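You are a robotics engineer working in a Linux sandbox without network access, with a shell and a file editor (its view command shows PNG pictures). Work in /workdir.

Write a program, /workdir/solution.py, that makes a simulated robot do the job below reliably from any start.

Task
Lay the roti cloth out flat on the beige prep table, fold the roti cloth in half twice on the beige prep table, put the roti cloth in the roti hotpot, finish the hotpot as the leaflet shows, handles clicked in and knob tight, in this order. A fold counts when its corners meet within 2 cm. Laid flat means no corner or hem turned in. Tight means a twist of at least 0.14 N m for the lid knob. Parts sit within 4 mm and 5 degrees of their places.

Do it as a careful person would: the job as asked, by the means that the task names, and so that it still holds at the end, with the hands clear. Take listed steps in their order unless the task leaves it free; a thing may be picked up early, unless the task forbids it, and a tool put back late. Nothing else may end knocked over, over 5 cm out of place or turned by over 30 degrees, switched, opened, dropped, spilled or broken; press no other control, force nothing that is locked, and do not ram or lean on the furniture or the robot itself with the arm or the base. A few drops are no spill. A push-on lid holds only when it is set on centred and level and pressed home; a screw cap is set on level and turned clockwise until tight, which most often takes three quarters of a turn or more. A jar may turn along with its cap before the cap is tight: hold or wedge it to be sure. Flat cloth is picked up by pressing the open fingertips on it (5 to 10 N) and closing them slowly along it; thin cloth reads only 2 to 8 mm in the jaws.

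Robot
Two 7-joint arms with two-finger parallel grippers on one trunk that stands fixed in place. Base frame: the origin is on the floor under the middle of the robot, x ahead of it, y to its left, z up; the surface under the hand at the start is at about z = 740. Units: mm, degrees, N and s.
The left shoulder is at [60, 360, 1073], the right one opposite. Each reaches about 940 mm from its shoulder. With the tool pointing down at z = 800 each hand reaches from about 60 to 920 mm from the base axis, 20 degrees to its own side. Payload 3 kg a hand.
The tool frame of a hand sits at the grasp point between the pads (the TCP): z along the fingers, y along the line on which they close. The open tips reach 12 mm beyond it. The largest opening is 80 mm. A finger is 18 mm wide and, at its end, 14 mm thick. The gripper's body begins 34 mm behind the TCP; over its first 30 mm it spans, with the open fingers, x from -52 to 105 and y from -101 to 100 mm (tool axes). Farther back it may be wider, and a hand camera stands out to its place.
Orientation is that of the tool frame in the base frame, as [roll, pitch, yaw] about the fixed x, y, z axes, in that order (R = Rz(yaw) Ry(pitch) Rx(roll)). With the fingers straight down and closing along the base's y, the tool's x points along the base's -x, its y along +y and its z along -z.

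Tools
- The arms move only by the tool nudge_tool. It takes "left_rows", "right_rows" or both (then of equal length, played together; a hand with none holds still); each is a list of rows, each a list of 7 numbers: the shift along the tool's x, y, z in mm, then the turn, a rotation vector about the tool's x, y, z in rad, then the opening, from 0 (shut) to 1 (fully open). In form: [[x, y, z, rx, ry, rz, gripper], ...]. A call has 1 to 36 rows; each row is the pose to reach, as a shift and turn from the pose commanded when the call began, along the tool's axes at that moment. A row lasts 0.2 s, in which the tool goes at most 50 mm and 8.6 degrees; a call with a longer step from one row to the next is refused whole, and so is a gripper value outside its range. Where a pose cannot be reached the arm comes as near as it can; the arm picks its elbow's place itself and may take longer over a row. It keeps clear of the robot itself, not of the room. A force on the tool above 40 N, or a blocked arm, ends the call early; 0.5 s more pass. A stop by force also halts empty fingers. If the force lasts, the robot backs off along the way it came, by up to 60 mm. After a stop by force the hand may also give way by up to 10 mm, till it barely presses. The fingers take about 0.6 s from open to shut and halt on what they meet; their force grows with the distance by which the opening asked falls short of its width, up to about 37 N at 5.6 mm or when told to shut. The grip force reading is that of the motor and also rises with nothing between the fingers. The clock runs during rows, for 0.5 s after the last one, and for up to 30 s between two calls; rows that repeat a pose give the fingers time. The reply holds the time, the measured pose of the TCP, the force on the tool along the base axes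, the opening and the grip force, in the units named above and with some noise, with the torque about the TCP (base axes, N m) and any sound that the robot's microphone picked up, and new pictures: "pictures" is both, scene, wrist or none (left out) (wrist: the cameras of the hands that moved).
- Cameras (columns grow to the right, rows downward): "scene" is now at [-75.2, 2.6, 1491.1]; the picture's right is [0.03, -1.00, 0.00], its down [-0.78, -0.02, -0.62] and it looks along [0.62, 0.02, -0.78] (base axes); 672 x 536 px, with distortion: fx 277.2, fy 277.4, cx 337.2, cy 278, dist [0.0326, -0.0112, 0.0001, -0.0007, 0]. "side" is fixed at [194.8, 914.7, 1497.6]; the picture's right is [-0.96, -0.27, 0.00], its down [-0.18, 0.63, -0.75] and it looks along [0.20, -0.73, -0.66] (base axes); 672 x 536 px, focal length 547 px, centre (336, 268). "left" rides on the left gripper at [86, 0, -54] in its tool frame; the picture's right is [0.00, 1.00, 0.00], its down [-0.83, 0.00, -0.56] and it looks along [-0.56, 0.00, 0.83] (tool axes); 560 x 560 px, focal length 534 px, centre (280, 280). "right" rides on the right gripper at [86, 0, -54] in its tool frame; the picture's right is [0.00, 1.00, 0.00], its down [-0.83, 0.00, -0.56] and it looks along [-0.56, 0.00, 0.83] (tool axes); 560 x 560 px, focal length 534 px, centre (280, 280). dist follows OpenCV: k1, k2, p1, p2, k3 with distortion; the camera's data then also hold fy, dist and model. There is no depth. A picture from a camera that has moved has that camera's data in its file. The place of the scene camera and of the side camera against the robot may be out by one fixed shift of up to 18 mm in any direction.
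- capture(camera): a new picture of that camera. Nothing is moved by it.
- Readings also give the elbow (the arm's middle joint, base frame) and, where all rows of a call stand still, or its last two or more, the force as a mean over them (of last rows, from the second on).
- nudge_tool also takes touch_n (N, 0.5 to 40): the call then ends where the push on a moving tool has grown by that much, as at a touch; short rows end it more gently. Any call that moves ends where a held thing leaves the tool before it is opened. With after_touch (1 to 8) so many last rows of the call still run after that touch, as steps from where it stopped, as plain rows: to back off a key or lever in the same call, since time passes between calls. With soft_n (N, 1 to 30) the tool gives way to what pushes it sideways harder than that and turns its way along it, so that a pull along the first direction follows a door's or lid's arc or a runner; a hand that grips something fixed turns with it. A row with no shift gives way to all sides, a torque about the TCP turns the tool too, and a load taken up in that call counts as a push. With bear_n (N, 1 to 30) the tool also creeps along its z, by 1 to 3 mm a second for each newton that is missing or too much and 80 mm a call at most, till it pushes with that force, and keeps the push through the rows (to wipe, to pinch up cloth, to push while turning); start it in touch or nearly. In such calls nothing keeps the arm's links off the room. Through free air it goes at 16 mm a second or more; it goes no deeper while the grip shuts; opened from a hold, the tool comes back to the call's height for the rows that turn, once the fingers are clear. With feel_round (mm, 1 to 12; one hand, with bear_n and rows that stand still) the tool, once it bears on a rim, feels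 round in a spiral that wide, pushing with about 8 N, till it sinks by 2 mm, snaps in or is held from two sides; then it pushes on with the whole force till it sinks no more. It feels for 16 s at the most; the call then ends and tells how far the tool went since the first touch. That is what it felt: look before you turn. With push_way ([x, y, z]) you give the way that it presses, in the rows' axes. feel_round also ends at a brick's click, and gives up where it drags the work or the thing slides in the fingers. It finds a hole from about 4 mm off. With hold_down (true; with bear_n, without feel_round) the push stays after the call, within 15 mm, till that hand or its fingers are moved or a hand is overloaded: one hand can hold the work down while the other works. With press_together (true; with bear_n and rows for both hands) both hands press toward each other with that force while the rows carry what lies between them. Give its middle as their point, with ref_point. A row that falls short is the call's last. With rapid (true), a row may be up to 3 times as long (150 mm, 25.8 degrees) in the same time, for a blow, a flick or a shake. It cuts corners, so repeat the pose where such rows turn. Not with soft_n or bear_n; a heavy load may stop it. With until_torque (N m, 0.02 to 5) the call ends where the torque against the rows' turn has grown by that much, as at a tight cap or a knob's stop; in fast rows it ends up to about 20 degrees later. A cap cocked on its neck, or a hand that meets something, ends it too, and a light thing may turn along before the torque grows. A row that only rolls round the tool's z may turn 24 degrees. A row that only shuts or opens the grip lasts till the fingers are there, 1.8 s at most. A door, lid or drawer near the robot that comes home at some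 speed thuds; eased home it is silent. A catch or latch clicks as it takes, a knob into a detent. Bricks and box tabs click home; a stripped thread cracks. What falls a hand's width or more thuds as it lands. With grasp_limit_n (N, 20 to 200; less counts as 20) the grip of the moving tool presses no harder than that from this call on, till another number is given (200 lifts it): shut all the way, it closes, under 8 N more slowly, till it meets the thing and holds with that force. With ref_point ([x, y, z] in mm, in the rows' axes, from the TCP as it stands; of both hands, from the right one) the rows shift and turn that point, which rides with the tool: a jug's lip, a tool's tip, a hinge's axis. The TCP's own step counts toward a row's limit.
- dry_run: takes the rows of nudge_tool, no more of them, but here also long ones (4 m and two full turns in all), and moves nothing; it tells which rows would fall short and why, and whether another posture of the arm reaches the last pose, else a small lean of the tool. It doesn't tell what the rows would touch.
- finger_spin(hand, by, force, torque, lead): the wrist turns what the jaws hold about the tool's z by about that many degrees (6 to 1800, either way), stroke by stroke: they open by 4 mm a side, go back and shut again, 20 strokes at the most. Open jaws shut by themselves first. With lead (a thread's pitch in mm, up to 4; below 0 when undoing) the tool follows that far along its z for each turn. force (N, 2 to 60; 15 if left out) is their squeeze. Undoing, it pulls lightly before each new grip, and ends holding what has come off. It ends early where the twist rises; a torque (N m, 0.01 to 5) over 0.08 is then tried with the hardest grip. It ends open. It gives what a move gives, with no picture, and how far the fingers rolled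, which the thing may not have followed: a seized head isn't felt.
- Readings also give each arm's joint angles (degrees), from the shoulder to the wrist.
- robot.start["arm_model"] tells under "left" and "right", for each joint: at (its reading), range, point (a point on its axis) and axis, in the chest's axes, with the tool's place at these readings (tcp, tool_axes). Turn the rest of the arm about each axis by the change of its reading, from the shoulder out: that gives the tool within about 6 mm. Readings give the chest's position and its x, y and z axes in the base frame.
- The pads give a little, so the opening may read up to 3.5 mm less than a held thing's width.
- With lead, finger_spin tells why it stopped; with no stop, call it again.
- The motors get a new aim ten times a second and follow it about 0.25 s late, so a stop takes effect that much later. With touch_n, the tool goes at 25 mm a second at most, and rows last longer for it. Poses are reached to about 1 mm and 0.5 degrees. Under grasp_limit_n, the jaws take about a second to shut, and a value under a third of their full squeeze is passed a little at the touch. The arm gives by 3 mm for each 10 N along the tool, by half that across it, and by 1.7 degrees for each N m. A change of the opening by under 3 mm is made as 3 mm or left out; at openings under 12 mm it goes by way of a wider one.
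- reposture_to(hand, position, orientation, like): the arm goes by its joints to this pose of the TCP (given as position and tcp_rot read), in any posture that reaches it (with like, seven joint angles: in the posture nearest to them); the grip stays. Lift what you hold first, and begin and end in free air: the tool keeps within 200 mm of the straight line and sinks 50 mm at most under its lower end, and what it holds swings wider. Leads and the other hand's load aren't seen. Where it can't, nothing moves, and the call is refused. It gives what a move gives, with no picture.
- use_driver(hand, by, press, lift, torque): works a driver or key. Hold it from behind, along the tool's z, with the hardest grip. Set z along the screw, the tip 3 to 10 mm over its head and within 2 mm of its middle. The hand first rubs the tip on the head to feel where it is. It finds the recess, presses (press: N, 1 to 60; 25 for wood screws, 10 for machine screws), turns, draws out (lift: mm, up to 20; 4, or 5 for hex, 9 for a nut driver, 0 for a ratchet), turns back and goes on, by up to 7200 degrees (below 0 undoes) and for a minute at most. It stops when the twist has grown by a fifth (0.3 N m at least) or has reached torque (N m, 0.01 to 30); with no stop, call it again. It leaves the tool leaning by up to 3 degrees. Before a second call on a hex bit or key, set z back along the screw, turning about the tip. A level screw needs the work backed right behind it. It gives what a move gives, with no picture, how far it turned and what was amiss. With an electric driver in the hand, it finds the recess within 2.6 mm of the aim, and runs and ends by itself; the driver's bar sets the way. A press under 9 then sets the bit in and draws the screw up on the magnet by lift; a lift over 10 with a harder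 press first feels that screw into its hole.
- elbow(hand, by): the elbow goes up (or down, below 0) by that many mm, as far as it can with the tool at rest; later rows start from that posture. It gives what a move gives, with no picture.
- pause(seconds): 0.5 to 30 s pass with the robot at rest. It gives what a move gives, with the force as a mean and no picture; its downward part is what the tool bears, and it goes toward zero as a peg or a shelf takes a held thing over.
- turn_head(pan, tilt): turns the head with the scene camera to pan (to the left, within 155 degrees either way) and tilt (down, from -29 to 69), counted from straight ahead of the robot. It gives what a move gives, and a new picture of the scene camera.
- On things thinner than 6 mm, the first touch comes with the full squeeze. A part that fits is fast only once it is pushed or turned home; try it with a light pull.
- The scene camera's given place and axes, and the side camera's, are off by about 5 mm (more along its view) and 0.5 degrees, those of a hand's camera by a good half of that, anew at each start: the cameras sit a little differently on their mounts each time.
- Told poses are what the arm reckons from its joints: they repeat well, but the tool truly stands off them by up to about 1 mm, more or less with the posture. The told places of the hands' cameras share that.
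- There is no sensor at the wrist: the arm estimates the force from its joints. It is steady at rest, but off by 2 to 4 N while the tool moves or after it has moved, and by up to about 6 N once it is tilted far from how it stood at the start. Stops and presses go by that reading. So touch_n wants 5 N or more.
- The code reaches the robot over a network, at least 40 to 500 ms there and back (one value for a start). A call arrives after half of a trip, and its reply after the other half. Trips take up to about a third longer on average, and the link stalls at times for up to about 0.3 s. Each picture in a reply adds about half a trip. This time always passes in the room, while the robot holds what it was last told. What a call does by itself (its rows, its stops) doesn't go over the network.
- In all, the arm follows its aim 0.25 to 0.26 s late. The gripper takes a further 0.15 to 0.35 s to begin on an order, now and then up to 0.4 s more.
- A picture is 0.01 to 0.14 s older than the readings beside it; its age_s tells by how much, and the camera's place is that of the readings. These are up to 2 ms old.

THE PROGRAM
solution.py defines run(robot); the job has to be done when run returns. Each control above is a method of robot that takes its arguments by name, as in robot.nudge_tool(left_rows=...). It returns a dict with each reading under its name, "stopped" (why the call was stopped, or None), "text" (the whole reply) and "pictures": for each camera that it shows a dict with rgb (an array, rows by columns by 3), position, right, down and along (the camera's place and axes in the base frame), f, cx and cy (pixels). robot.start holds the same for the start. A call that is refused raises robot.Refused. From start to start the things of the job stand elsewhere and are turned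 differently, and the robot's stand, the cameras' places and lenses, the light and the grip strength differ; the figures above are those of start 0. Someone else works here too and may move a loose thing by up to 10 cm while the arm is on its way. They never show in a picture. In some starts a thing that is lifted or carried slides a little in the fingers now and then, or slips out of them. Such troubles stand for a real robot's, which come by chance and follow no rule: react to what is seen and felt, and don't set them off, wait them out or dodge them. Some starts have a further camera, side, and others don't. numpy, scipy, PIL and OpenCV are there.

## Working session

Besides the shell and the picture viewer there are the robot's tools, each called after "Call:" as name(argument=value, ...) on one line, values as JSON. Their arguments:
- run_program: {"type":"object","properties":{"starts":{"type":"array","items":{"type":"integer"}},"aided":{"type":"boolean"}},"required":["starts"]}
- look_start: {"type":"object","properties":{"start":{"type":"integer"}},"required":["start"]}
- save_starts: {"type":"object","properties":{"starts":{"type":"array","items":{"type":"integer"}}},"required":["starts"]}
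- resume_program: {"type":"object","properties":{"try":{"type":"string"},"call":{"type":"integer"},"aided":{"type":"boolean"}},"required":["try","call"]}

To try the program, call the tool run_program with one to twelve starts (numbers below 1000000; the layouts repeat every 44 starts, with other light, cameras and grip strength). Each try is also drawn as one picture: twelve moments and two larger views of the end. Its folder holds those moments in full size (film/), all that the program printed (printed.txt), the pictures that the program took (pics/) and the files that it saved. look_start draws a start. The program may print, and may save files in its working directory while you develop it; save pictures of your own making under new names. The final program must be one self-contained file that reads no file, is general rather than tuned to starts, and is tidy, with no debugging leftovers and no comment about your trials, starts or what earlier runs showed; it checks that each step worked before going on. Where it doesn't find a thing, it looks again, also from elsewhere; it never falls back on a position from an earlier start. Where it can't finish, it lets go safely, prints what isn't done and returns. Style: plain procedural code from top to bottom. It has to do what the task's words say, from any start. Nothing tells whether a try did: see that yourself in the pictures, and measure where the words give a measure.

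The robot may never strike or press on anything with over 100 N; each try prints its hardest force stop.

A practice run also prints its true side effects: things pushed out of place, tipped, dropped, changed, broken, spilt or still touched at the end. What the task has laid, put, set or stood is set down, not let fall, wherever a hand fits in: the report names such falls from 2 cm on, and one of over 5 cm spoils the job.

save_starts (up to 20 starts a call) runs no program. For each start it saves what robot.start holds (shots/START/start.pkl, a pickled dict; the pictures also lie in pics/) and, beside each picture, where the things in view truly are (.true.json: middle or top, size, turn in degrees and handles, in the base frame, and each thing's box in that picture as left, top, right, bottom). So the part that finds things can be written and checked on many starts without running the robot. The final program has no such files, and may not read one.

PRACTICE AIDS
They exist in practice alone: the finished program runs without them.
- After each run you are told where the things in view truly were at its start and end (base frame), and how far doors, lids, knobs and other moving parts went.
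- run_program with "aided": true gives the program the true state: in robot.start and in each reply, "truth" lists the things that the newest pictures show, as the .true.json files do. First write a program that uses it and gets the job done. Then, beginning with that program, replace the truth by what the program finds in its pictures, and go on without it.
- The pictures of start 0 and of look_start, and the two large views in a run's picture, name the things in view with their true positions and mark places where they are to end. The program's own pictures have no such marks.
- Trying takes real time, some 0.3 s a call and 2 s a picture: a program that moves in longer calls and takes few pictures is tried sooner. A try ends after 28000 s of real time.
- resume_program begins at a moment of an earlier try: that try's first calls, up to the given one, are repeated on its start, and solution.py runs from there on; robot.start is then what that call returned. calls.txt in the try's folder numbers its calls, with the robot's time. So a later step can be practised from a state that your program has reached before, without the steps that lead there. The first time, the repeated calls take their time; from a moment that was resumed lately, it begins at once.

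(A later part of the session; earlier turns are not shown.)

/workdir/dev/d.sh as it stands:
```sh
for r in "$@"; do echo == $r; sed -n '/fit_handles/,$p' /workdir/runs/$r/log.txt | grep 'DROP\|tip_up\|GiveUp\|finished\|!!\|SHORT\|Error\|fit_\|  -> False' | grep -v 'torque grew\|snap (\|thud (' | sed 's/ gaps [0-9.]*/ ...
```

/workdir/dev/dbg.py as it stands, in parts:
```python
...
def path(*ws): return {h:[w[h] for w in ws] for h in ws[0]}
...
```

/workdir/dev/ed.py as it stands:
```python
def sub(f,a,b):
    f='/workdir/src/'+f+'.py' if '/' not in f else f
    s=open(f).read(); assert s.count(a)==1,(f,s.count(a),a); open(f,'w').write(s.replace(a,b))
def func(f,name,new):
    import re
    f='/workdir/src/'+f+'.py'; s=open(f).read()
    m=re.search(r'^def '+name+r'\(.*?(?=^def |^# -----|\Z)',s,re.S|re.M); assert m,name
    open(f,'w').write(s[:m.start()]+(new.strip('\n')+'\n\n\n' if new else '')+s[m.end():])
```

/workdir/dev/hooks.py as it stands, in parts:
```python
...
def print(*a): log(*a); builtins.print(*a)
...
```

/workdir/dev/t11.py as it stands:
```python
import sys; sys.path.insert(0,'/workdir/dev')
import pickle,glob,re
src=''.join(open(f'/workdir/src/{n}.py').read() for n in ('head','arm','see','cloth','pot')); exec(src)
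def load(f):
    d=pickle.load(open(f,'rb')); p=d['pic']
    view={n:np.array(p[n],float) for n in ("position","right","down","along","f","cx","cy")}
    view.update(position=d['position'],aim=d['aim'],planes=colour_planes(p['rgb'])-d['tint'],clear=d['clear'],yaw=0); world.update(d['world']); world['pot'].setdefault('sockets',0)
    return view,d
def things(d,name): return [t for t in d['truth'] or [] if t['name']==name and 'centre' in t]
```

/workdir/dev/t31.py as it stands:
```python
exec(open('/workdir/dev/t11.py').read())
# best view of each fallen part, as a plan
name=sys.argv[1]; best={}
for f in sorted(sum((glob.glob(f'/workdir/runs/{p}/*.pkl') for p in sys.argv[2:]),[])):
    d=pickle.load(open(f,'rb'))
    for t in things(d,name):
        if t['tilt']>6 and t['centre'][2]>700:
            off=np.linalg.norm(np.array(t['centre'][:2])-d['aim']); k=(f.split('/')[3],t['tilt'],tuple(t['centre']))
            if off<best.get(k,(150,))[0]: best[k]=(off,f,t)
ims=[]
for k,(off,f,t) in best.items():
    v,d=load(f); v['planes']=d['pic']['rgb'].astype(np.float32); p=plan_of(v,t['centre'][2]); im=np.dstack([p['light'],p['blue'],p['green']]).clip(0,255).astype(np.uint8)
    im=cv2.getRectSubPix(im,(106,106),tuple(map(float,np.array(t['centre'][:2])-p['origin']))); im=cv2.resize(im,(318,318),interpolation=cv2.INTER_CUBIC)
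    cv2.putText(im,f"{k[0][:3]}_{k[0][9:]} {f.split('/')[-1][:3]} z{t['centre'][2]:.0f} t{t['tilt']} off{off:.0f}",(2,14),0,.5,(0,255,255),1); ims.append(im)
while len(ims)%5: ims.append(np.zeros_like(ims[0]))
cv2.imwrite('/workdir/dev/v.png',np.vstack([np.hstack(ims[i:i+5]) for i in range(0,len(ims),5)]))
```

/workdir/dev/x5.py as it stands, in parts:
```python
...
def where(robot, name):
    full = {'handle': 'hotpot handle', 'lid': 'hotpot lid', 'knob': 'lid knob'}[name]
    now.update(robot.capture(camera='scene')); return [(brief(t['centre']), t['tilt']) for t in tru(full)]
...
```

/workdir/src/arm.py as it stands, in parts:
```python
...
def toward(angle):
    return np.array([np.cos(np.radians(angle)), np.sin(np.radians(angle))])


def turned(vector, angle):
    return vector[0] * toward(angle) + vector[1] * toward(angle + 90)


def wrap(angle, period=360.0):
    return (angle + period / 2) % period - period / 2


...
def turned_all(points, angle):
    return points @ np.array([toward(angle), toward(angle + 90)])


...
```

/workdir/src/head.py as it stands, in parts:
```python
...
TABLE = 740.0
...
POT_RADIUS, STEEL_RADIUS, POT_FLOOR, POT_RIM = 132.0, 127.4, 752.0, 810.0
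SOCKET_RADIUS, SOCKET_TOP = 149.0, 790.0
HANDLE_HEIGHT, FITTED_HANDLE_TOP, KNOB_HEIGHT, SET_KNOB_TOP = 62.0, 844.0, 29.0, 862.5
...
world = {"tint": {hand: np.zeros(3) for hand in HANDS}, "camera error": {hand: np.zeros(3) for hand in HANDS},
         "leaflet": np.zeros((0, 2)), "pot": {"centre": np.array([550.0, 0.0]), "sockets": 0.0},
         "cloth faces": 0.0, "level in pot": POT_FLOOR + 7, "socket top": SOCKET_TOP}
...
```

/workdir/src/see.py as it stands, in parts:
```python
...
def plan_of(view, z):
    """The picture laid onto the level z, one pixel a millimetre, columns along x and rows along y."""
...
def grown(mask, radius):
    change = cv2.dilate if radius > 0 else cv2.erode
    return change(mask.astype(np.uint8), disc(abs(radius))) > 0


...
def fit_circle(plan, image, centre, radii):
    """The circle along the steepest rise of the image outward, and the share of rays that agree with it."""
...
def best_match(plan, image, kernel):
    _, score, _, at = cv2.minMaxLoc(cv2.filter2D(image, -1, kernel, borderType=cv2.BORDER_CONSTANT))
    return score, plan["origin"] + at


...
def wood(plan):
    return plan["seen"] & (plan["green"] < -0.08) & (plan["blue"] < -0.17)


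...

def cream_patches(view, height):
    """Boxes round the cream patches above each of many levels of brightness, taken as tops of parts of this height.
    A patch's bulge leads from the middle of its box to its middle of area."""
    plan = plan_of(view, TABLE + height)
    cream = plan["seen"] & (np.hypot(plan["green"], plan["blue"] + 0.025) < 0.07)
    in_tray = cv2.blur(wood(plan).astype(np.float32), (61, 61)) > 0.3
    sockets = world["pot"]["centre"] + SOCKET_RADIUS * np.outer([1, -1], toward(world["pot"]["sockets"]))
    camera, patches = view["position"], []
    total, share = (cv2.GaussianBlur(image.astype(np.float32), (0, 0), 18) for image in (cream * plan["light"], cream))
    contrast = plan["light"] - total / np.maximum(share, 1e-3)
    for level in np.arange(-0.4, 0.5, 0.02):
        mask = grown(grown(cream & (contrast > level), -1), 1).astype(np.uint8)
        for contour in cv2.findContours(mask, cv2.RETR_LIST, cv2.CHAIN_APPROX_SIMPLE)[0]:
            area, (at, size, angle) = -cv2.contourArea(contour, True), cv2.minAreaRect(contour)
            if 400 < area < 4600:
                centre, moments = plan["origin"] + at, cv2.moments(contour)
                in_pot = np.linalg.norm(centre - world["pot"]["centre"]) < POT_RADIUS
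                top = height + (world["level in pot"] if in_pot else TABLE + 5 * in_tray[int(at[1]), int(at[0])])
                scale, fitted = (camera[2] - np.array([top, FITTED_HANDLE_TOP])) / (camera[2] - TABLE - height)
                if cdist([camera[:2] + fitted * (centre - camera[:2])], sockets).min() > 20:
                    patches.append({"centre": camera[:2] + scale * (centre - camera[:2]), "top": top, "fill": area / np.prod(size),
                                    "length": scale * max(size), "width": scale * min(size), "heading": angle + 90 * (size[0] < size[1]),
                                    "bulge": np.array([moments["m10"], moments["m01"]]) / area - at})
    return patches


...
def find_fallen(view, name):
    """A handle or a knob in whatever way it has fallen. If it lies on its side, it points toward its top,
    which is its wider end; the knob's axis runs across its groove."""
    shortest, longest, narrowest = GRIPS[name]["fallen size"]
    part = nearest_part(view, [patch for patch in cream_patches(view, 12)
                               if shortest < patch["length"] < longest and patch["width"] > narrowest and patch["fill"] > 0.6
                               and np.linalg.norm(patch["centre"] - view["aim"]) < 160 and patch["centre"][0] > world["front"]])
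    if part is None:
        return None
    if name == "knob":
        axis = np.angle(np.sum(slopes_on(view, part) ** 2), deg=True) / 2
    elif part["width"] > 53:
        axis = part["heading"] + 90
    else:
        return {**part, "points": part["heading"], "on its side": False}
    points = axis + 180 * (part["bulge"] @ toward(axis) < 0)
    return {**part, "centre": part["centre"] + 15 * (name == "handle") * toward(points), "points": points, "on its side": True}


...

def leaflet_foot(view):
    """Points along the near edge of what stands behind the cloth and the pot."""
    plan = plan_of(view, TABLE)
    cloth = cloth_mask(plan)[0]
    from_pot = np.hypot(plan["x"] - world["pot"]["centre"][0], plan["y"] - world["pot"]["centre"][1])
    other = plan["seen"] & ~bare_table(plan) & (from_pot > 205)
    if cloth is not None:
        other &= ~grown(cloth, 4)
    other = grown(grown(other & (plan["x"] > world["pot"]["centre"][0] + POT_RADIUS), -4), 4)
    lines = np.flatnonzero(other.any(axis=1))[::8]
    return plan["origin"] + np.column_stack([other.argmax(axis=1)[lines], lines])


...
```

```bash
cd /workdir && for s in 49 53 45 46 51; do echo == $s; sed -n '/DROP/,$p' runs/092_start$s/log.txt | grep -v 'felt\|press_down\|calibrate\|hotpot {\|grip_fallen\|tip_up\|take \|thud' | sed 's/ gaps [0-9.]*/ g/; s/centre://; s/(.err., /e/; s/; the commanded.*one//; s/ (call [0-9]*)//; s/  */ /g; s/on its side/side/' | cut -c1-120 | (if [ $s = 46 ]; then sed -n '/DROP lid/,$p' | head -14; else head -24; fi); done; python3 dev/t31.py 'hotpot handle' '092_*'
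```

```text
== 49
 88 DROP handle 0.09 [('[445,-335,792]', 0), ('[510,-356,778]', 0)]
 100 #21 handle {[444.8,-334.6] top:807 width:11.3 heading:82.2} e'[-0.2,0.4]', -98.0)
 103 feel_down [444.8,-334.6,801,82.2,0,0]
 105 -> 800.6 g 36.2
 111 #22 handle {[444.9,-334.6] top:807 width:11.3 heading:81.8} e'[-0.1,0.4]', -98.0)
 114 feel_down [444.9,-334.6,801,81.8,0,0]
 116 -> 800.4 g 36.2
 122 #23 handle {[444.7,-334.7] top:807 width:11.3 heading:81.8} e'[-0.3,0.3]', -98.0)
 125 feel_down [444.7,-334.7,801,81.8,0,0]
 127 -> 801.1 g 35.8
 133 #24 handle {[444.7,-334.6] top:807 width:11.5 heading:81.9} e'[-0.3,0.4]', -98.0)
 136 feel_down [444.7,-334.6,801,81.9,0,0]
 138 -> 801.3 g 36.3
 144 #25 handle {[444.9,-334.6] top:807 width:11.2 heading:81.9} e'[-0.1,0.4]', -98.0)
 147 feel_down [444.9,-334.6,801,81.9,0,0]
 149 -> 800.8 g 35.8
 155 #26 handle {[444.7,-334.6] top:807 width:11.4 heading:81.7} e'[-0.3,0.4]', -98.0)
 158 feel_down [444.7,-334.6,801,81.7,0,0]
 160 -> 801.1 g 36.5
 166 #27 handle {[444.8,-334.5] top:807 width:11.4 heading:81.8} e'[-0.2,0.5]', -98.0)
 170 feel_down [444.8,-334.5,801,81.8,0,0]
 171 -> 801.3 g 36.5
 178 #28 handle {[444.7,-334.5] top:807 width:10.9 heading:81.7} e'[-0.3,0.5]', -98.0)
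 181 feel_down [444.7,-334.5,801,81.7,0,0]
== 53
 131 DROP handle 0.34 [('[533,-162,747]', 91), ('[311,84,813]', 0)]
 144 #25 handle {[532.6,-157.1] top:752 width:45 heading:180 points:180 side:False} e'[-0.4,4.9]', -1.0)
 149 feel_down [532.6,-157.1,755,180,0,0]
 151 -> 807.8 g 79.9
 156 -> False g 22.1
 156 -> False g 22.1
 158 #26 handle {[532.1,-157.2] top:752 width:45.1 heading:179.3 points:179.3 side:False} e'[-0.9,4.8]', -1.0)
 163 feel_down [532.1,-157.2,755,179.3,0,0]
 165 -> 807.8 g 79.9
 169 -> False g 22.1
 169 -> False g 22.1
 172 #27 handle {[532.5,-157.1] top:752 width:44.9 heading:179.2 points:179.2 side:False} e'[-0.5,4.9]', -1.0)
 177 feel_down [532.5,-157.1,755,179.2,0,0]
 178 -> 807.8 g 79.9
 183 -> False g 22.1
 183 -> False g 22.1
 186 #28 handle {[532.3,-148.7] top:752 width:59.9 heading:179.7 points:449.7 side:True} e'[-0.7,13.3]', -1.0)
 192 feel_down [532.3,-148.7,755,89.7,0,0]
 195 -> 774.7 g 79.9
 200 -> False g 22.1
 200 -> False g 22.1
 204 #29 handle {[532.4,-149] top:752 width:59.6 heading:180 points:450 side:True} e'[-0.6,13]', -1.0)
 210 feel_down [532.4,-149,755,90,0,0]
 213 -> 775.1 g 79.9
== 45
 96 DROP handle 0.25 [('[494,-397,778]', 0), ('[476,-309,751]', 100)]
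 110 #20 handle {[492.2,-396.9] top:802 width:10 heading:90} e'[-1.8,0.1]', -90.0)
 113 feel_down [492.2,-396.9,796,90,0,0]
 115 -> 796.5 g 36.3
 116 -> [492,-397,796.4,89.8,-0.1,0.1] g 11.6
 116 carry handle [421.6,-142.3,837,88.5,0,0]
 123 -> True g 11.2
 123 feel_down [421.6,-142.3,827,88.5,0,0]
 126 -> 832.5 g 11.2
 126 !! heard: snap
 128 -> 831.2 g 11.2
 142 #23 handle {[484.1,-330.7] top:752 width:12.3 heading:23.4 points:23.4 side:False} e'[8.1,-21.7]', -157.0)
 148 feel_down [484.1,-330.7,774,23.4,0,0]
 152 -> 773.6 g 79.9
 156 feel_down [484.1,-330.7,755,23.4,0,0]
 157 -> 772.8 g 79.9
 161 -> False g 22.1
 161 -> False g 22.1
 166 #24 handle {[487,-338.1] top:752 width:12.1 heading:21.1 points:21.1 side:False} e'[7,-21.1]', -159.0)
 172 feel_down [487,-338.1,774,21.1,0,0]
 176 -> 773.9 g 79.9
 179 feel_down [487,-338.1,755,21.1,0,0]
 180 -> 772.9 g 79.9
 186 -> False g 22.1
== 46
 290 DROP lid 0.77 [('[324,-328,787]', 15)]
 308 #35 lid {[328,-323.1] top:802.2 normal:[0,0,1]} e'[4,4.9]', 114.0)
 315 MOVE SHORT {'right': ('[312.8,-291.3,943.6,68.8,-1.5,-1.1]', '[318.4,-333.6,834,51.1,-15.5,-1.1]', '[62.5,-72.1,-61
 322 #37 lid {[328.6,-323.3] top:802.1 normal:[0,0,1]} e'[4.6,4.7]', 114.0)
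 328 MOVE SHORT {'right': ('[312.9,-292.2,943.5,68.6,-1.6,-1.1]', '[318.5,-333.8,834.1,51.1,-15.6,-1.3]', '[62.8,-72.8,-
 335 #39 lid {[328.4,-323.3] top:802.4 normal:[0,0,1]} e'[4.4,4.7]', 114.0)
 342 MOVE SHORT {'right': ('[312.4,-291.8,943.8,68.5,-1.4,-0.8]', '[318.6,-333.7,834.2,51.1,-15.6,-1.2]', '[62.7,-72.2,-
 348 #41 lid {[328.4,-323] top:802.1 normal:[0,0,1]} e'[4.4,5]', 114.0)
 355 MOVE SHORT {'right': ('[312.1,-292.5,943.5,68.6,-1.6,-0.8]', '[318.8,-333.7,834.1,51.1,-15.6,-1.1]', '[62.6,-72.9,-
 361 #43 lid {[328.4,-323.1] top:802.1 normal:[0,0,1]} e'[4.4,4.9]', 114.0)
 368 MOVE SHORT {'right': ('[313.2,-292,943,68.9,-1.3,-0.9]', '[318.6,-333.5,834,51.1,-15.4,-1.3]', '[62.7,-71.7,-61.9,1
 374 #45 lid {[328.4,-323.2] top:802.2 normal:[0,0,1]} e'[4.4,4.8]', 114.0)
 381 MOVE SHORT {'right': ('[313.2,-292.7,941.9,68.8,-1.6,-0.7]', '[318.6,-333.8,834.1,51.1,-15.6,-1.2]', '[62.1,-71.3,-
 388 #47 lid {[328.3,-323.3] top:802.2 normal:[0,0,1]} e'[4.3,4.7]', 114.0)
== 51
 130 DROP handle 0.75 [('[563,136,813]', 0), ('[542,-190,771]', 0)]
 144 #22 handle {[541.8,-189.4] top:802 width:11.2 heading:21.6} e'[-0.2,0.6]', -159.0)
 150 feel_down [541.8,-189.4,796,21.6,0,0]
 151 -> 808.1 g 36.1
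 159 #23 handle {[541.8,-189.7] top:802 width:11.1 heading:21.4} e'[-0.2,0.3]', -159.0)
 165 feel_down [541.8,-189.7,796,21.4,0,0]
 167 -> 808.1 g 36.1
 174 #24 handle {[541.7,-189.4] top:802 width:10.9 heading:21.3} e'[-0.3,0.6]', -159.0)
 180 feel_down [541.7,-189.4,796,21.3,0,0]
 182 -> 808.2 g 35.8
 190 #25 handle {[541.7,-189.4] top:802 width:11.3 heading:21.5} e'[-0.3,0.6]', -159.0)
 195 feel_down [541.7,-189.4,796,21.5,0,0]
 197 -> 808 g 36.0
 205 #26 handle {[541.8,-189.7] top:802 width:11.5 heading:21.6} e'[-0.2,0.3]', -159.0)
 211 feel_down [541.8,-189.7,796,21.6,0,0]
 212 -> 808.4 g 35.6
 220 #27 handle {[541.9,-189.8] top:802 width:11.3 heading:21} e'[-0.1,0.2]', -159.0)
 226 feel_down [541.9,-189.8,796,21,0,0]
 228 -> 808 g 36.5
 235 #28 handle {[541.5,-189.5] top:802 width:11.1 heading:21.5} e'[-0.5,0.5]', -159.0)
 241 feel_down [541.5,-189.5,796,21.5,0,0]
 243 -> 808 g 36.1
 250 #29 handle {[541.8,-189.5] top:802 width:11.2 heading:21.4} e'[-0.2,0.5]', -159.0)
 256 feel_down [541.8,-189.5,796,21.4,0,0]
```

View /workdir/dev/v.png

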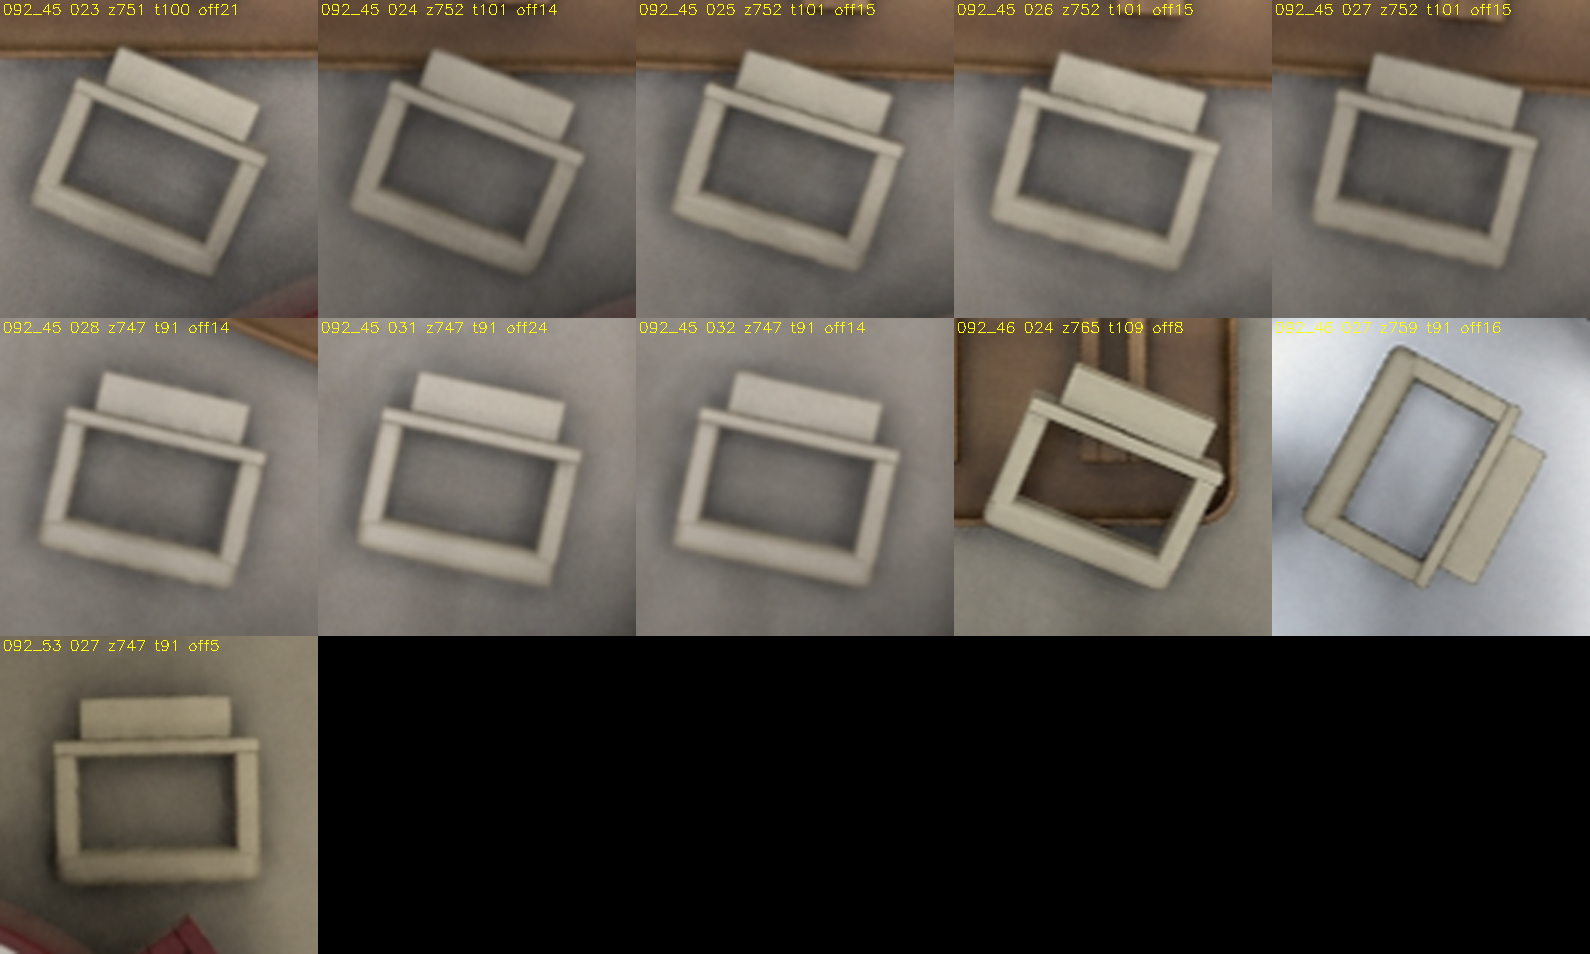

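```bash
cd /workdir && for f in runs/0[5-9]*/log.txt; do grep -B3 -H 'left the tool' $f | grep -v 'left hand' | grep 'carry \|left the tool\|take ' | tail -n 20 | sed 's/runs.//; s/.log.txt//; s/; the commanded.*one//; s/ (right hand): the held thing left the tool//; s/  */ /g' | cut -c1-90; done | grep -v '^068' | head -90; echo; grep -c '^ *[0-9]* *carry ' runs/07[89]*/log.txt runs/089*/log.txt runs/090*/log.txt | awk -F: '{s+=$2} END {print s, NR}'
```

```text
065_start16- 314 take handle _ [612.2,-299.9] 809 802 40 11.5 _ (call 124)
065_start16: 327 !! stopped in row 9 (call 133)
066_start14- 61 take handle _ [514.8,-396.8] 809 802 40 11.5 _ (call 48)
066_start14: 72 !! stopped in row 4 (call 60)
066_start15: 229 !! stopped in row 10 (call 133)
066_start8: 100 !! stopped in row 5 (call 79)
070_start7- 315 carry handle [562.3,134.5,837,174.2,0,0] (call 116)
070_start7: 315 !! stopped in row 5 (call 117)
078_start12- 387 carry lid [532.5,-66.4,842,76.9,0,0] (call 160)
078_start12: 387 !! stopped in row 4 (call 161)
078_start17- 856 carry lid [490.8,-147.5,842,71.3,0,0] (call 323)
078_start17: 856 !! stopped in row 7 (call 324)
078_start22- 1084 carry lid [630.3,-157.7,842,64.5,0,0] (call 366)
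078_start22: 1084 !! stopped in row 4 (call 367)
078_start8- 407 carry lid [471.7,8.7,842,86.8,0,0] (call 168)
078_start8: 410 !! stopped in row 20 (call 170)
089_start27- 497 carry handle [394.9,-123.1,837,101,0,0] (call 195)
089_start27: 497 !! stopped in row 5 (call 196)
089_start31- 352 carry lid [487.2,-101.5,842,76.2,0,0] (call 151)
089_start31: 352 !! stopped in row 5 (call 152)
089_start31- 375 carry lid [487.4,-101.5,842,76.2,0,0] (call 161)
089_start31: 375 !! heard: thud stopped in row 10 (call 162)
089_start35- 408 carry knob [548.3,-132.1,857,70,0,0] (call 171)
089_start35: 411 !! stopped in row 14 (call 173)
090_start16- 104 carry lid [597.5,5.3,842,79.2,0,0] (call 52)
090_start16: 104 !! stopped in row 5 (call 53)
090_start16- 128 carry lid [597.6,4.9,842,79.2,0,0] (call 62)
090_start16: 130 !! stopped in row 23 (call 64)
090_start32- 41 carry handle [520.1,-60.9,837,94,0,0] (call 21)
090_start32: 41 !! stopped in row 5 (call 22)
091_start49- 277 carry knob [417.5,-642.2,756,126.7,0,0] (call 139)
091_start49: 280 !! heard: thud stopped in row 12 (call 141)
092_start46- 175 carry handle [390,102.7,756,159.5,0,30] (call 79)
092_start46: 178 !! heard: thud stopped in row 11 (call 81)

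105 33
```

```bash
cd /workdir && cat > /tmp/e.py <<'E'
import sys; sys.path.insert(0,'/workdir/dev')
from ed import *
s=open('/workdir/src/see.py').read()
a=s.index('def cream_patches'); b=s.index('def leaflet_foot')
s=s[:a]+'''def cream_plan(view, height):
    """A plan at this height over the table. Its contrast tells how much brighter a cream spot is than the cream round it."""
    plan = plan_of(view, TABLE + height)
    cream = plan["seen"] & (np.hypot(plan["green"], plan["blue"] + 0.025) < 0.07) & (plan["x"] > world["front"] - 30)
    total, share = (cv2.GaussianBlur(image.astype(np.float32), (0, 0), 18) for image in (cream * plan["light"], cream))
    return {**plan, "contrast": np.where(cream, plan["light"] - total / np.maximum(share, 1e-3), -1.0),
            "tray": cv2.blur(wood(plan).astype(np.float32), (61, 61)) > 0.3}


def seen_at(view, place, level, z):
    """Where a thing at the level z stands that a plan at another level shows at this place, and its scale."""
    camera = view["position"]
    scale = (camera[2] - z) / (camera[2] - level)
    return camera[:2] + scale * (place - camera[:2]), scale


def ground_at(plan, place, tray):
    """The level on which a part rests: in the pot, on the tray, where it is given, or on the table."""
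    if np.linalg.norm(place - world["pot"]["centre"]) < POT_RADIUS:
        return world["level in pot"]
    column, row = (place - plan["origin"]).astype(int)
    return tray if plan["tray"][row, column] else TABLE


def cream_patches(view, height):
    """Boxes round the cream patches above each of many levels of contrast, taken as tops of parts of this height.
    A patch's bulge leads from the middle of its box to its middle of area. Fitted handles are left out."""
    plan, patches = cream_plan(view, height), []
    sockets = world["pot"]["centre"] + SOCKET_RADIUS * np.outer([1, -1], toward(world["pot"]["sockets"]))
    for level in np.arange(-0.4, 0.5, 0.02):
        mask = grown(grown(plan["contrast"] > level, -1), 1).astype(np.uint8)
        for contour in cv2.findContours(mask, cv2.RETR_LIST, cv2.CHAIN_APPROX_SIMPLE)[0]:
            area, (at, size, angle) = -cv2.contourArea(contour, True), cv2.minAreaRect(contour)
            place = plan["origin"] + at
            if 400 < area < 3000 and cdist([seen_at(view, place, TABLE + height, FITTED_HANDLE_TOP)[0]], sockets).min() > 20:
                top, moments = height + ground_at(plan, place, TRAY_FLOOR), cv2.moments(contour)
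                centre, scale = seen_at(view, place, TABLE + height, top)
                patches.append({"centre": centre, "top": top, "length": scale * max(size), "width": scale * min(size),
                                "heading": angle + 90 * (size[0] < size[1]), "fill": area / np.prod(size),
                                "bulge": np.array([moments["m10"], moments["m01"]]) / area - at})
    return patches


def nearest_part(view, kind, patches):
    """Of the patches that keep their shape over several levels of contrast, the one nearest to the view's aim."""
    for patch in sorted(patches, key=lambda patch: np.linalg.norm(patch["centre"] - view["aim"])):
        same = [other for other in patches if np.linalg.norm([*(other["centre"] - patch["centre"]), other["length"] - patch["length"]]) < 6]
        if len(same) > 2:
            part = {name: np.mean([other[name] for other in same], axis=0) for name in ("centre", "top", "bulge")}
            turn = np.mean([wrap(other["heading"] - patch["heading"], 180) for other in same])
            return {**part, "kind": kind, "heading": patch["heading"] + turn}
    return None


def find_flat_handle(view):
    """The opening of a handle that lies flat, found by its outline. It heads toward its top bar."""
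    plan, (y, x), matches = cream_plan(view, 18), np.mgrid[-45:46, -45:46], []
    image = np.where(plan["contrast"] == -1, -2, np.clip(plan["contrast"] / 0.12, -1, 1)).astype(np.float32)
    for angle in range(0, 360, 4):
        up, aside = np.moveaxis(turned_all(np.dstack([x, y]), -angle), 2, 0)
        loop = (np.abs(up - 4) < 23.5) & (np.abs(aside) < 34) & ~((np.abs(up) < 15.5) & (np.abs(aside) < 26))
        body = loop | (np.abs(up + 26) < 8) & (np.abs(aside) < 25)
        halo = grown(body, 5) & ~grown(body, 1)
        matches.append((*best_match(plan, image, body / body.sum() - halo / halo.sum()), angle))
    score, place, angle = max(matches, key=lambda match: match[0])
    top = ground_at(plan, place, SLOT_TOP) + 12
    return {"kind": "flat handle", "centre": seen_at(view, place, TABLE + 18, top)[0], "top": top, "heading": angle, "score": score}


def find_handle(view):
    """A handle that is not yet in a socket, whether it stands upright, lies flat or is askew."""
    patches = cream_patches(view, HANDLE_HEIGHT)
    upright = [patch for patch in patches if 61 < patch["length"] < 72 and patch["width"] < 17 and patch["fill"] > 0.8]
    askew = [patch for patch in patches if 45 < patch["length"] < 75 and patch["width"] < 45 and patch["fill"] > 0.6
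             and np.linalg.norm(patch["centre"] - view["aim"]) < 150]
    return nearest_part(view, "handle", upright) or find_flat_handle(view) or nearest_part(view, "askew handle", askew)


def find_knob(view):
    """The knob. Upright it shows a plain round top; on its side it heads across its groove, toward its wider end."""
    knob = nearest_part(view, "knob", [patch for patch in cream_patches(view, KNOB_HEIGHT)
                                       if 24 < patch["width"] and patch["length"] < min(42, patch["width"] + 9) and 0.6 < patch["fill"] < 0.86])
    if knob is None:
        return None
    plan = plan_of(view, knob["top"])
    rows, columns = np.gradient(plan["light"])
    slopes = (columns + 1j * rows)[np.hypot(plan["x"] - knob["centre"][0], plan["y"] - knob["centre"][1]) < 11]
    if np.std(slopes) > 0.02:
        axis = np.angle(np.sum(slopes ** 2), deg=True) / 2
        return {**knob, "kind": "fallen knob", "heading": axis + 180 * (knob["bulge"] @ toward(axis) < 0)}
    centre, _, share = fit_circle(plan, -plan["light"], knob["centre"], (12, 22))
    return {**knob, "centre": centre, "share": share}


'''+s[b:]
open('/workdir/src/see.py','w').write(s)
sub('head','SOCKET_RADIUS, SOCKET_TOP = 149.0, 790.0','SOCKET_RADIUS, SOCKET_TOP, TRAY_FLOOR, SLOT_TOP = 149.0, 790.0, 745.0, 760.0')
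E
python3 /tmp/e.py; sed -i "s/world\['pot'\].setdefault('sockets',0)/world['pot'].setdefault('sockets',0); world['front']=d['world'].get('front',245)/" dev/t11.py; cat > dev/t33.py <<'E'
exec(open('/workdir/dev/t11.py').read())
import random; random.seed(1); N=[]
for f in sorted(sum((glob.glob(f'/workdir/runs/{p}/*.pkl') for p in sys.argv[1:]),[])):
    d=pickle.load(open(f,'rb'))
    if not d['truth'] or not np.any(d['tint']) or not np.any(d['world']['camera error']['right']): continue
    T=[t for t in things(d,'hotpot handle') if t['tilt']>50 and t['centre'][2]>700]; near=[t for t in T if np.linalg.norm(t['centre'][:2]-np.array(d['aim']))<140]
    if not near and random.random()>.25: continue
    v,d=load(f); tag=f.split('/')[3][:3]+f.split('/')[3][9:].rjust(3,'_')+':'+f.split('/')[4][:3]
    r=find_flat_handle(v); t=min(T,key=lambda t:np.linalg.norm(t['centre'][:2]-r['centre']),default=None)
    if t and np.linalg.norm(t['centre'][:2]-r['centre'])<15: print('ok',tag,round(np.linalg.norm(t['centre'][:2]-v['aim'])),t['tilt'],t['centre'][2],round(r['score'],2),turned(r['centre']-t['centre'][:2],-r['heading']).round(1),round(wrap(r['heading']-t['yaw'])),r['top'])
    elif near: print('MISS',tag,round(np.linalg.norm(near[0]['centre'][:2]-v['aim'])),near[0]['tilt'],near[0]['centre'][2],round(r['score'],2))
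    else: N.append((round(r['score'],2),tag))
print(len(N),sorted(N)[::-1][:8])
E
(python3 dev/t33.py '068_start4[4-9]' '068_start5*' > /tmp/o.txt & python3 dev/t33.py '09*' '089_start3[345]' > /tmp/o2.txt; wait); cat /tmp/o.txt /tmp/o2.txt | awk '{k=substr($2,1,6) $4 $5; if (c[k]++<2 || $1 ~ /^[0-9]/) print}'
```

```text
MISS 068_44:010 0 180 775.0 1.24
MISS 068_44:011 110 180 775.0 1.25
MISS 068_46:014 131 167 782.0 0.91
MISS 068_46:015 0 167 782.0 0.88
ok 068_46:024 66 91 757.0 1.01 [ 4. -1.] 90 752.0
MISS 068_46:025 139 91 757.0 0.77
ok 068_47:009 97 91 759.0 2.28 [1.2 3.5] 88 771.0
ok 068_47:010 0 91 759.0 2.12 [2.7 0.6] 88 771.0
ok 068_49:009 105 91 759.0 2.25 [ 3.3 -3.6] -89 771.0
ok 068_49:010 0 91 759.0 2.35 [ 2.2 -1.1] -89 771.0
ok 068_49:014 89 111 768.0 1.48 [ 7.4 -4.8] -90 752.0
ok 068_49:015 0 111 768.0 1.91 [ 3.4 -0.7] -94 752.0
ok 068_50:009 41 91 759.0 2.4 [ 1.9 -1. ] 90 771.0
ok 068_50:010 0 91 759.0 2.47 [2.7 0.6] 90 771.0
MISS 068_51:023 77 91 747.0 0.76
MISS 068_51:024 131 91 747.0 0.71
ok 068_53:010 80 91 747.0 1.53 [3.2 0.6] 88 752.0
ok 068_53:011 0 91 747.0 1.49 [3.3 0.3] 88 752.0
ok 068_53:015 88 91 759.0 2.41 [ 3.3 -4. ] -88 771.0
ok 068_53:016 0 91 759.0 2.4 [ 3.  -1.7] -88 771.0
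24 [(1.28, '068_45:011'), (1.26, '068_45:012'), (1.19, '068_50:013'), (1.19, '068_45:008'), (1.18, '068_50:012'), (1.18, '068_46:007'), (1.14, '068_51:010'), (1.14, '068_46:011')]
ok 090_32:010 30 82 768.0 2.12 [ 2.1 -0.3] -89 752.0
ok 090_32:011 36 82 768.0 1.87 [-2.3 -0.5] -89 752.0
ok 090_32:013 3 88 766.0 2.19 [ 1.  -0.9] -89 752.0
ok 090_32:014 22 88 766.0 2.21 [1.2 0.3] -89 752.0
ok 091_47:019 123 92 759.0 2.1 [0.  1.8] -88 772.0
ok 091_47:020 15 92 759.0 2.06 [ 2.2 -0.3] -92 752.0
MISS 091_53:024 116 90 778.0 0.78
MISS 091_53:026 68 90 778.0 0.75
ok 092_45:019 34 100 751.0 1.76 [4.5 1.9] -91 752.0
ok 092_45:020 91 100 751.0 1.52 [5.6 0.3] -91 752.0
ok 092_45:024 14 101 752.0 1.73 [5.4 1.5] -89 752.0
ok 092_45:025 15 101 752.0 1.71 [4.2 0.9] -90 752.0
ok 092_45:028 14 91 747.0 1.48 [3.8 1.1] -89 752.0
ok 092_45:029 23 91 747.0 1.47 [3.9 1.1] -89 752.0
ok 092_46:023 16 109 765.0 2.08 [4.1 2. ] -90 752.0
ok 092_46:024 8 109 765.0 2.08 [3.7 0.6] -90 752.0
ok 092_46:026 77 91 759.0 2.29 [ 4.6 -0.5] -91 764.0
ok 092_46:027 16 91 759.0 2.12 [ 3.6 -0.3] -91 764.0
ok 092_53:024 26 91 747.0 1.51 [1.6 0.2] 89 752.0
ok 092_53:025 13 91 747.0 1.54 [2.2 0.3] 89 752.0
65 [(1.21, '092_51:016'), (1.21, '089_34:088'), (1.2, '089_34:085'), (1.19, '092_46:017'), (1.18, '092_49:018'), (1.18, '091_49:018'), (1.18, '089_35:036'), (1.17, '090_16:008')]
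```

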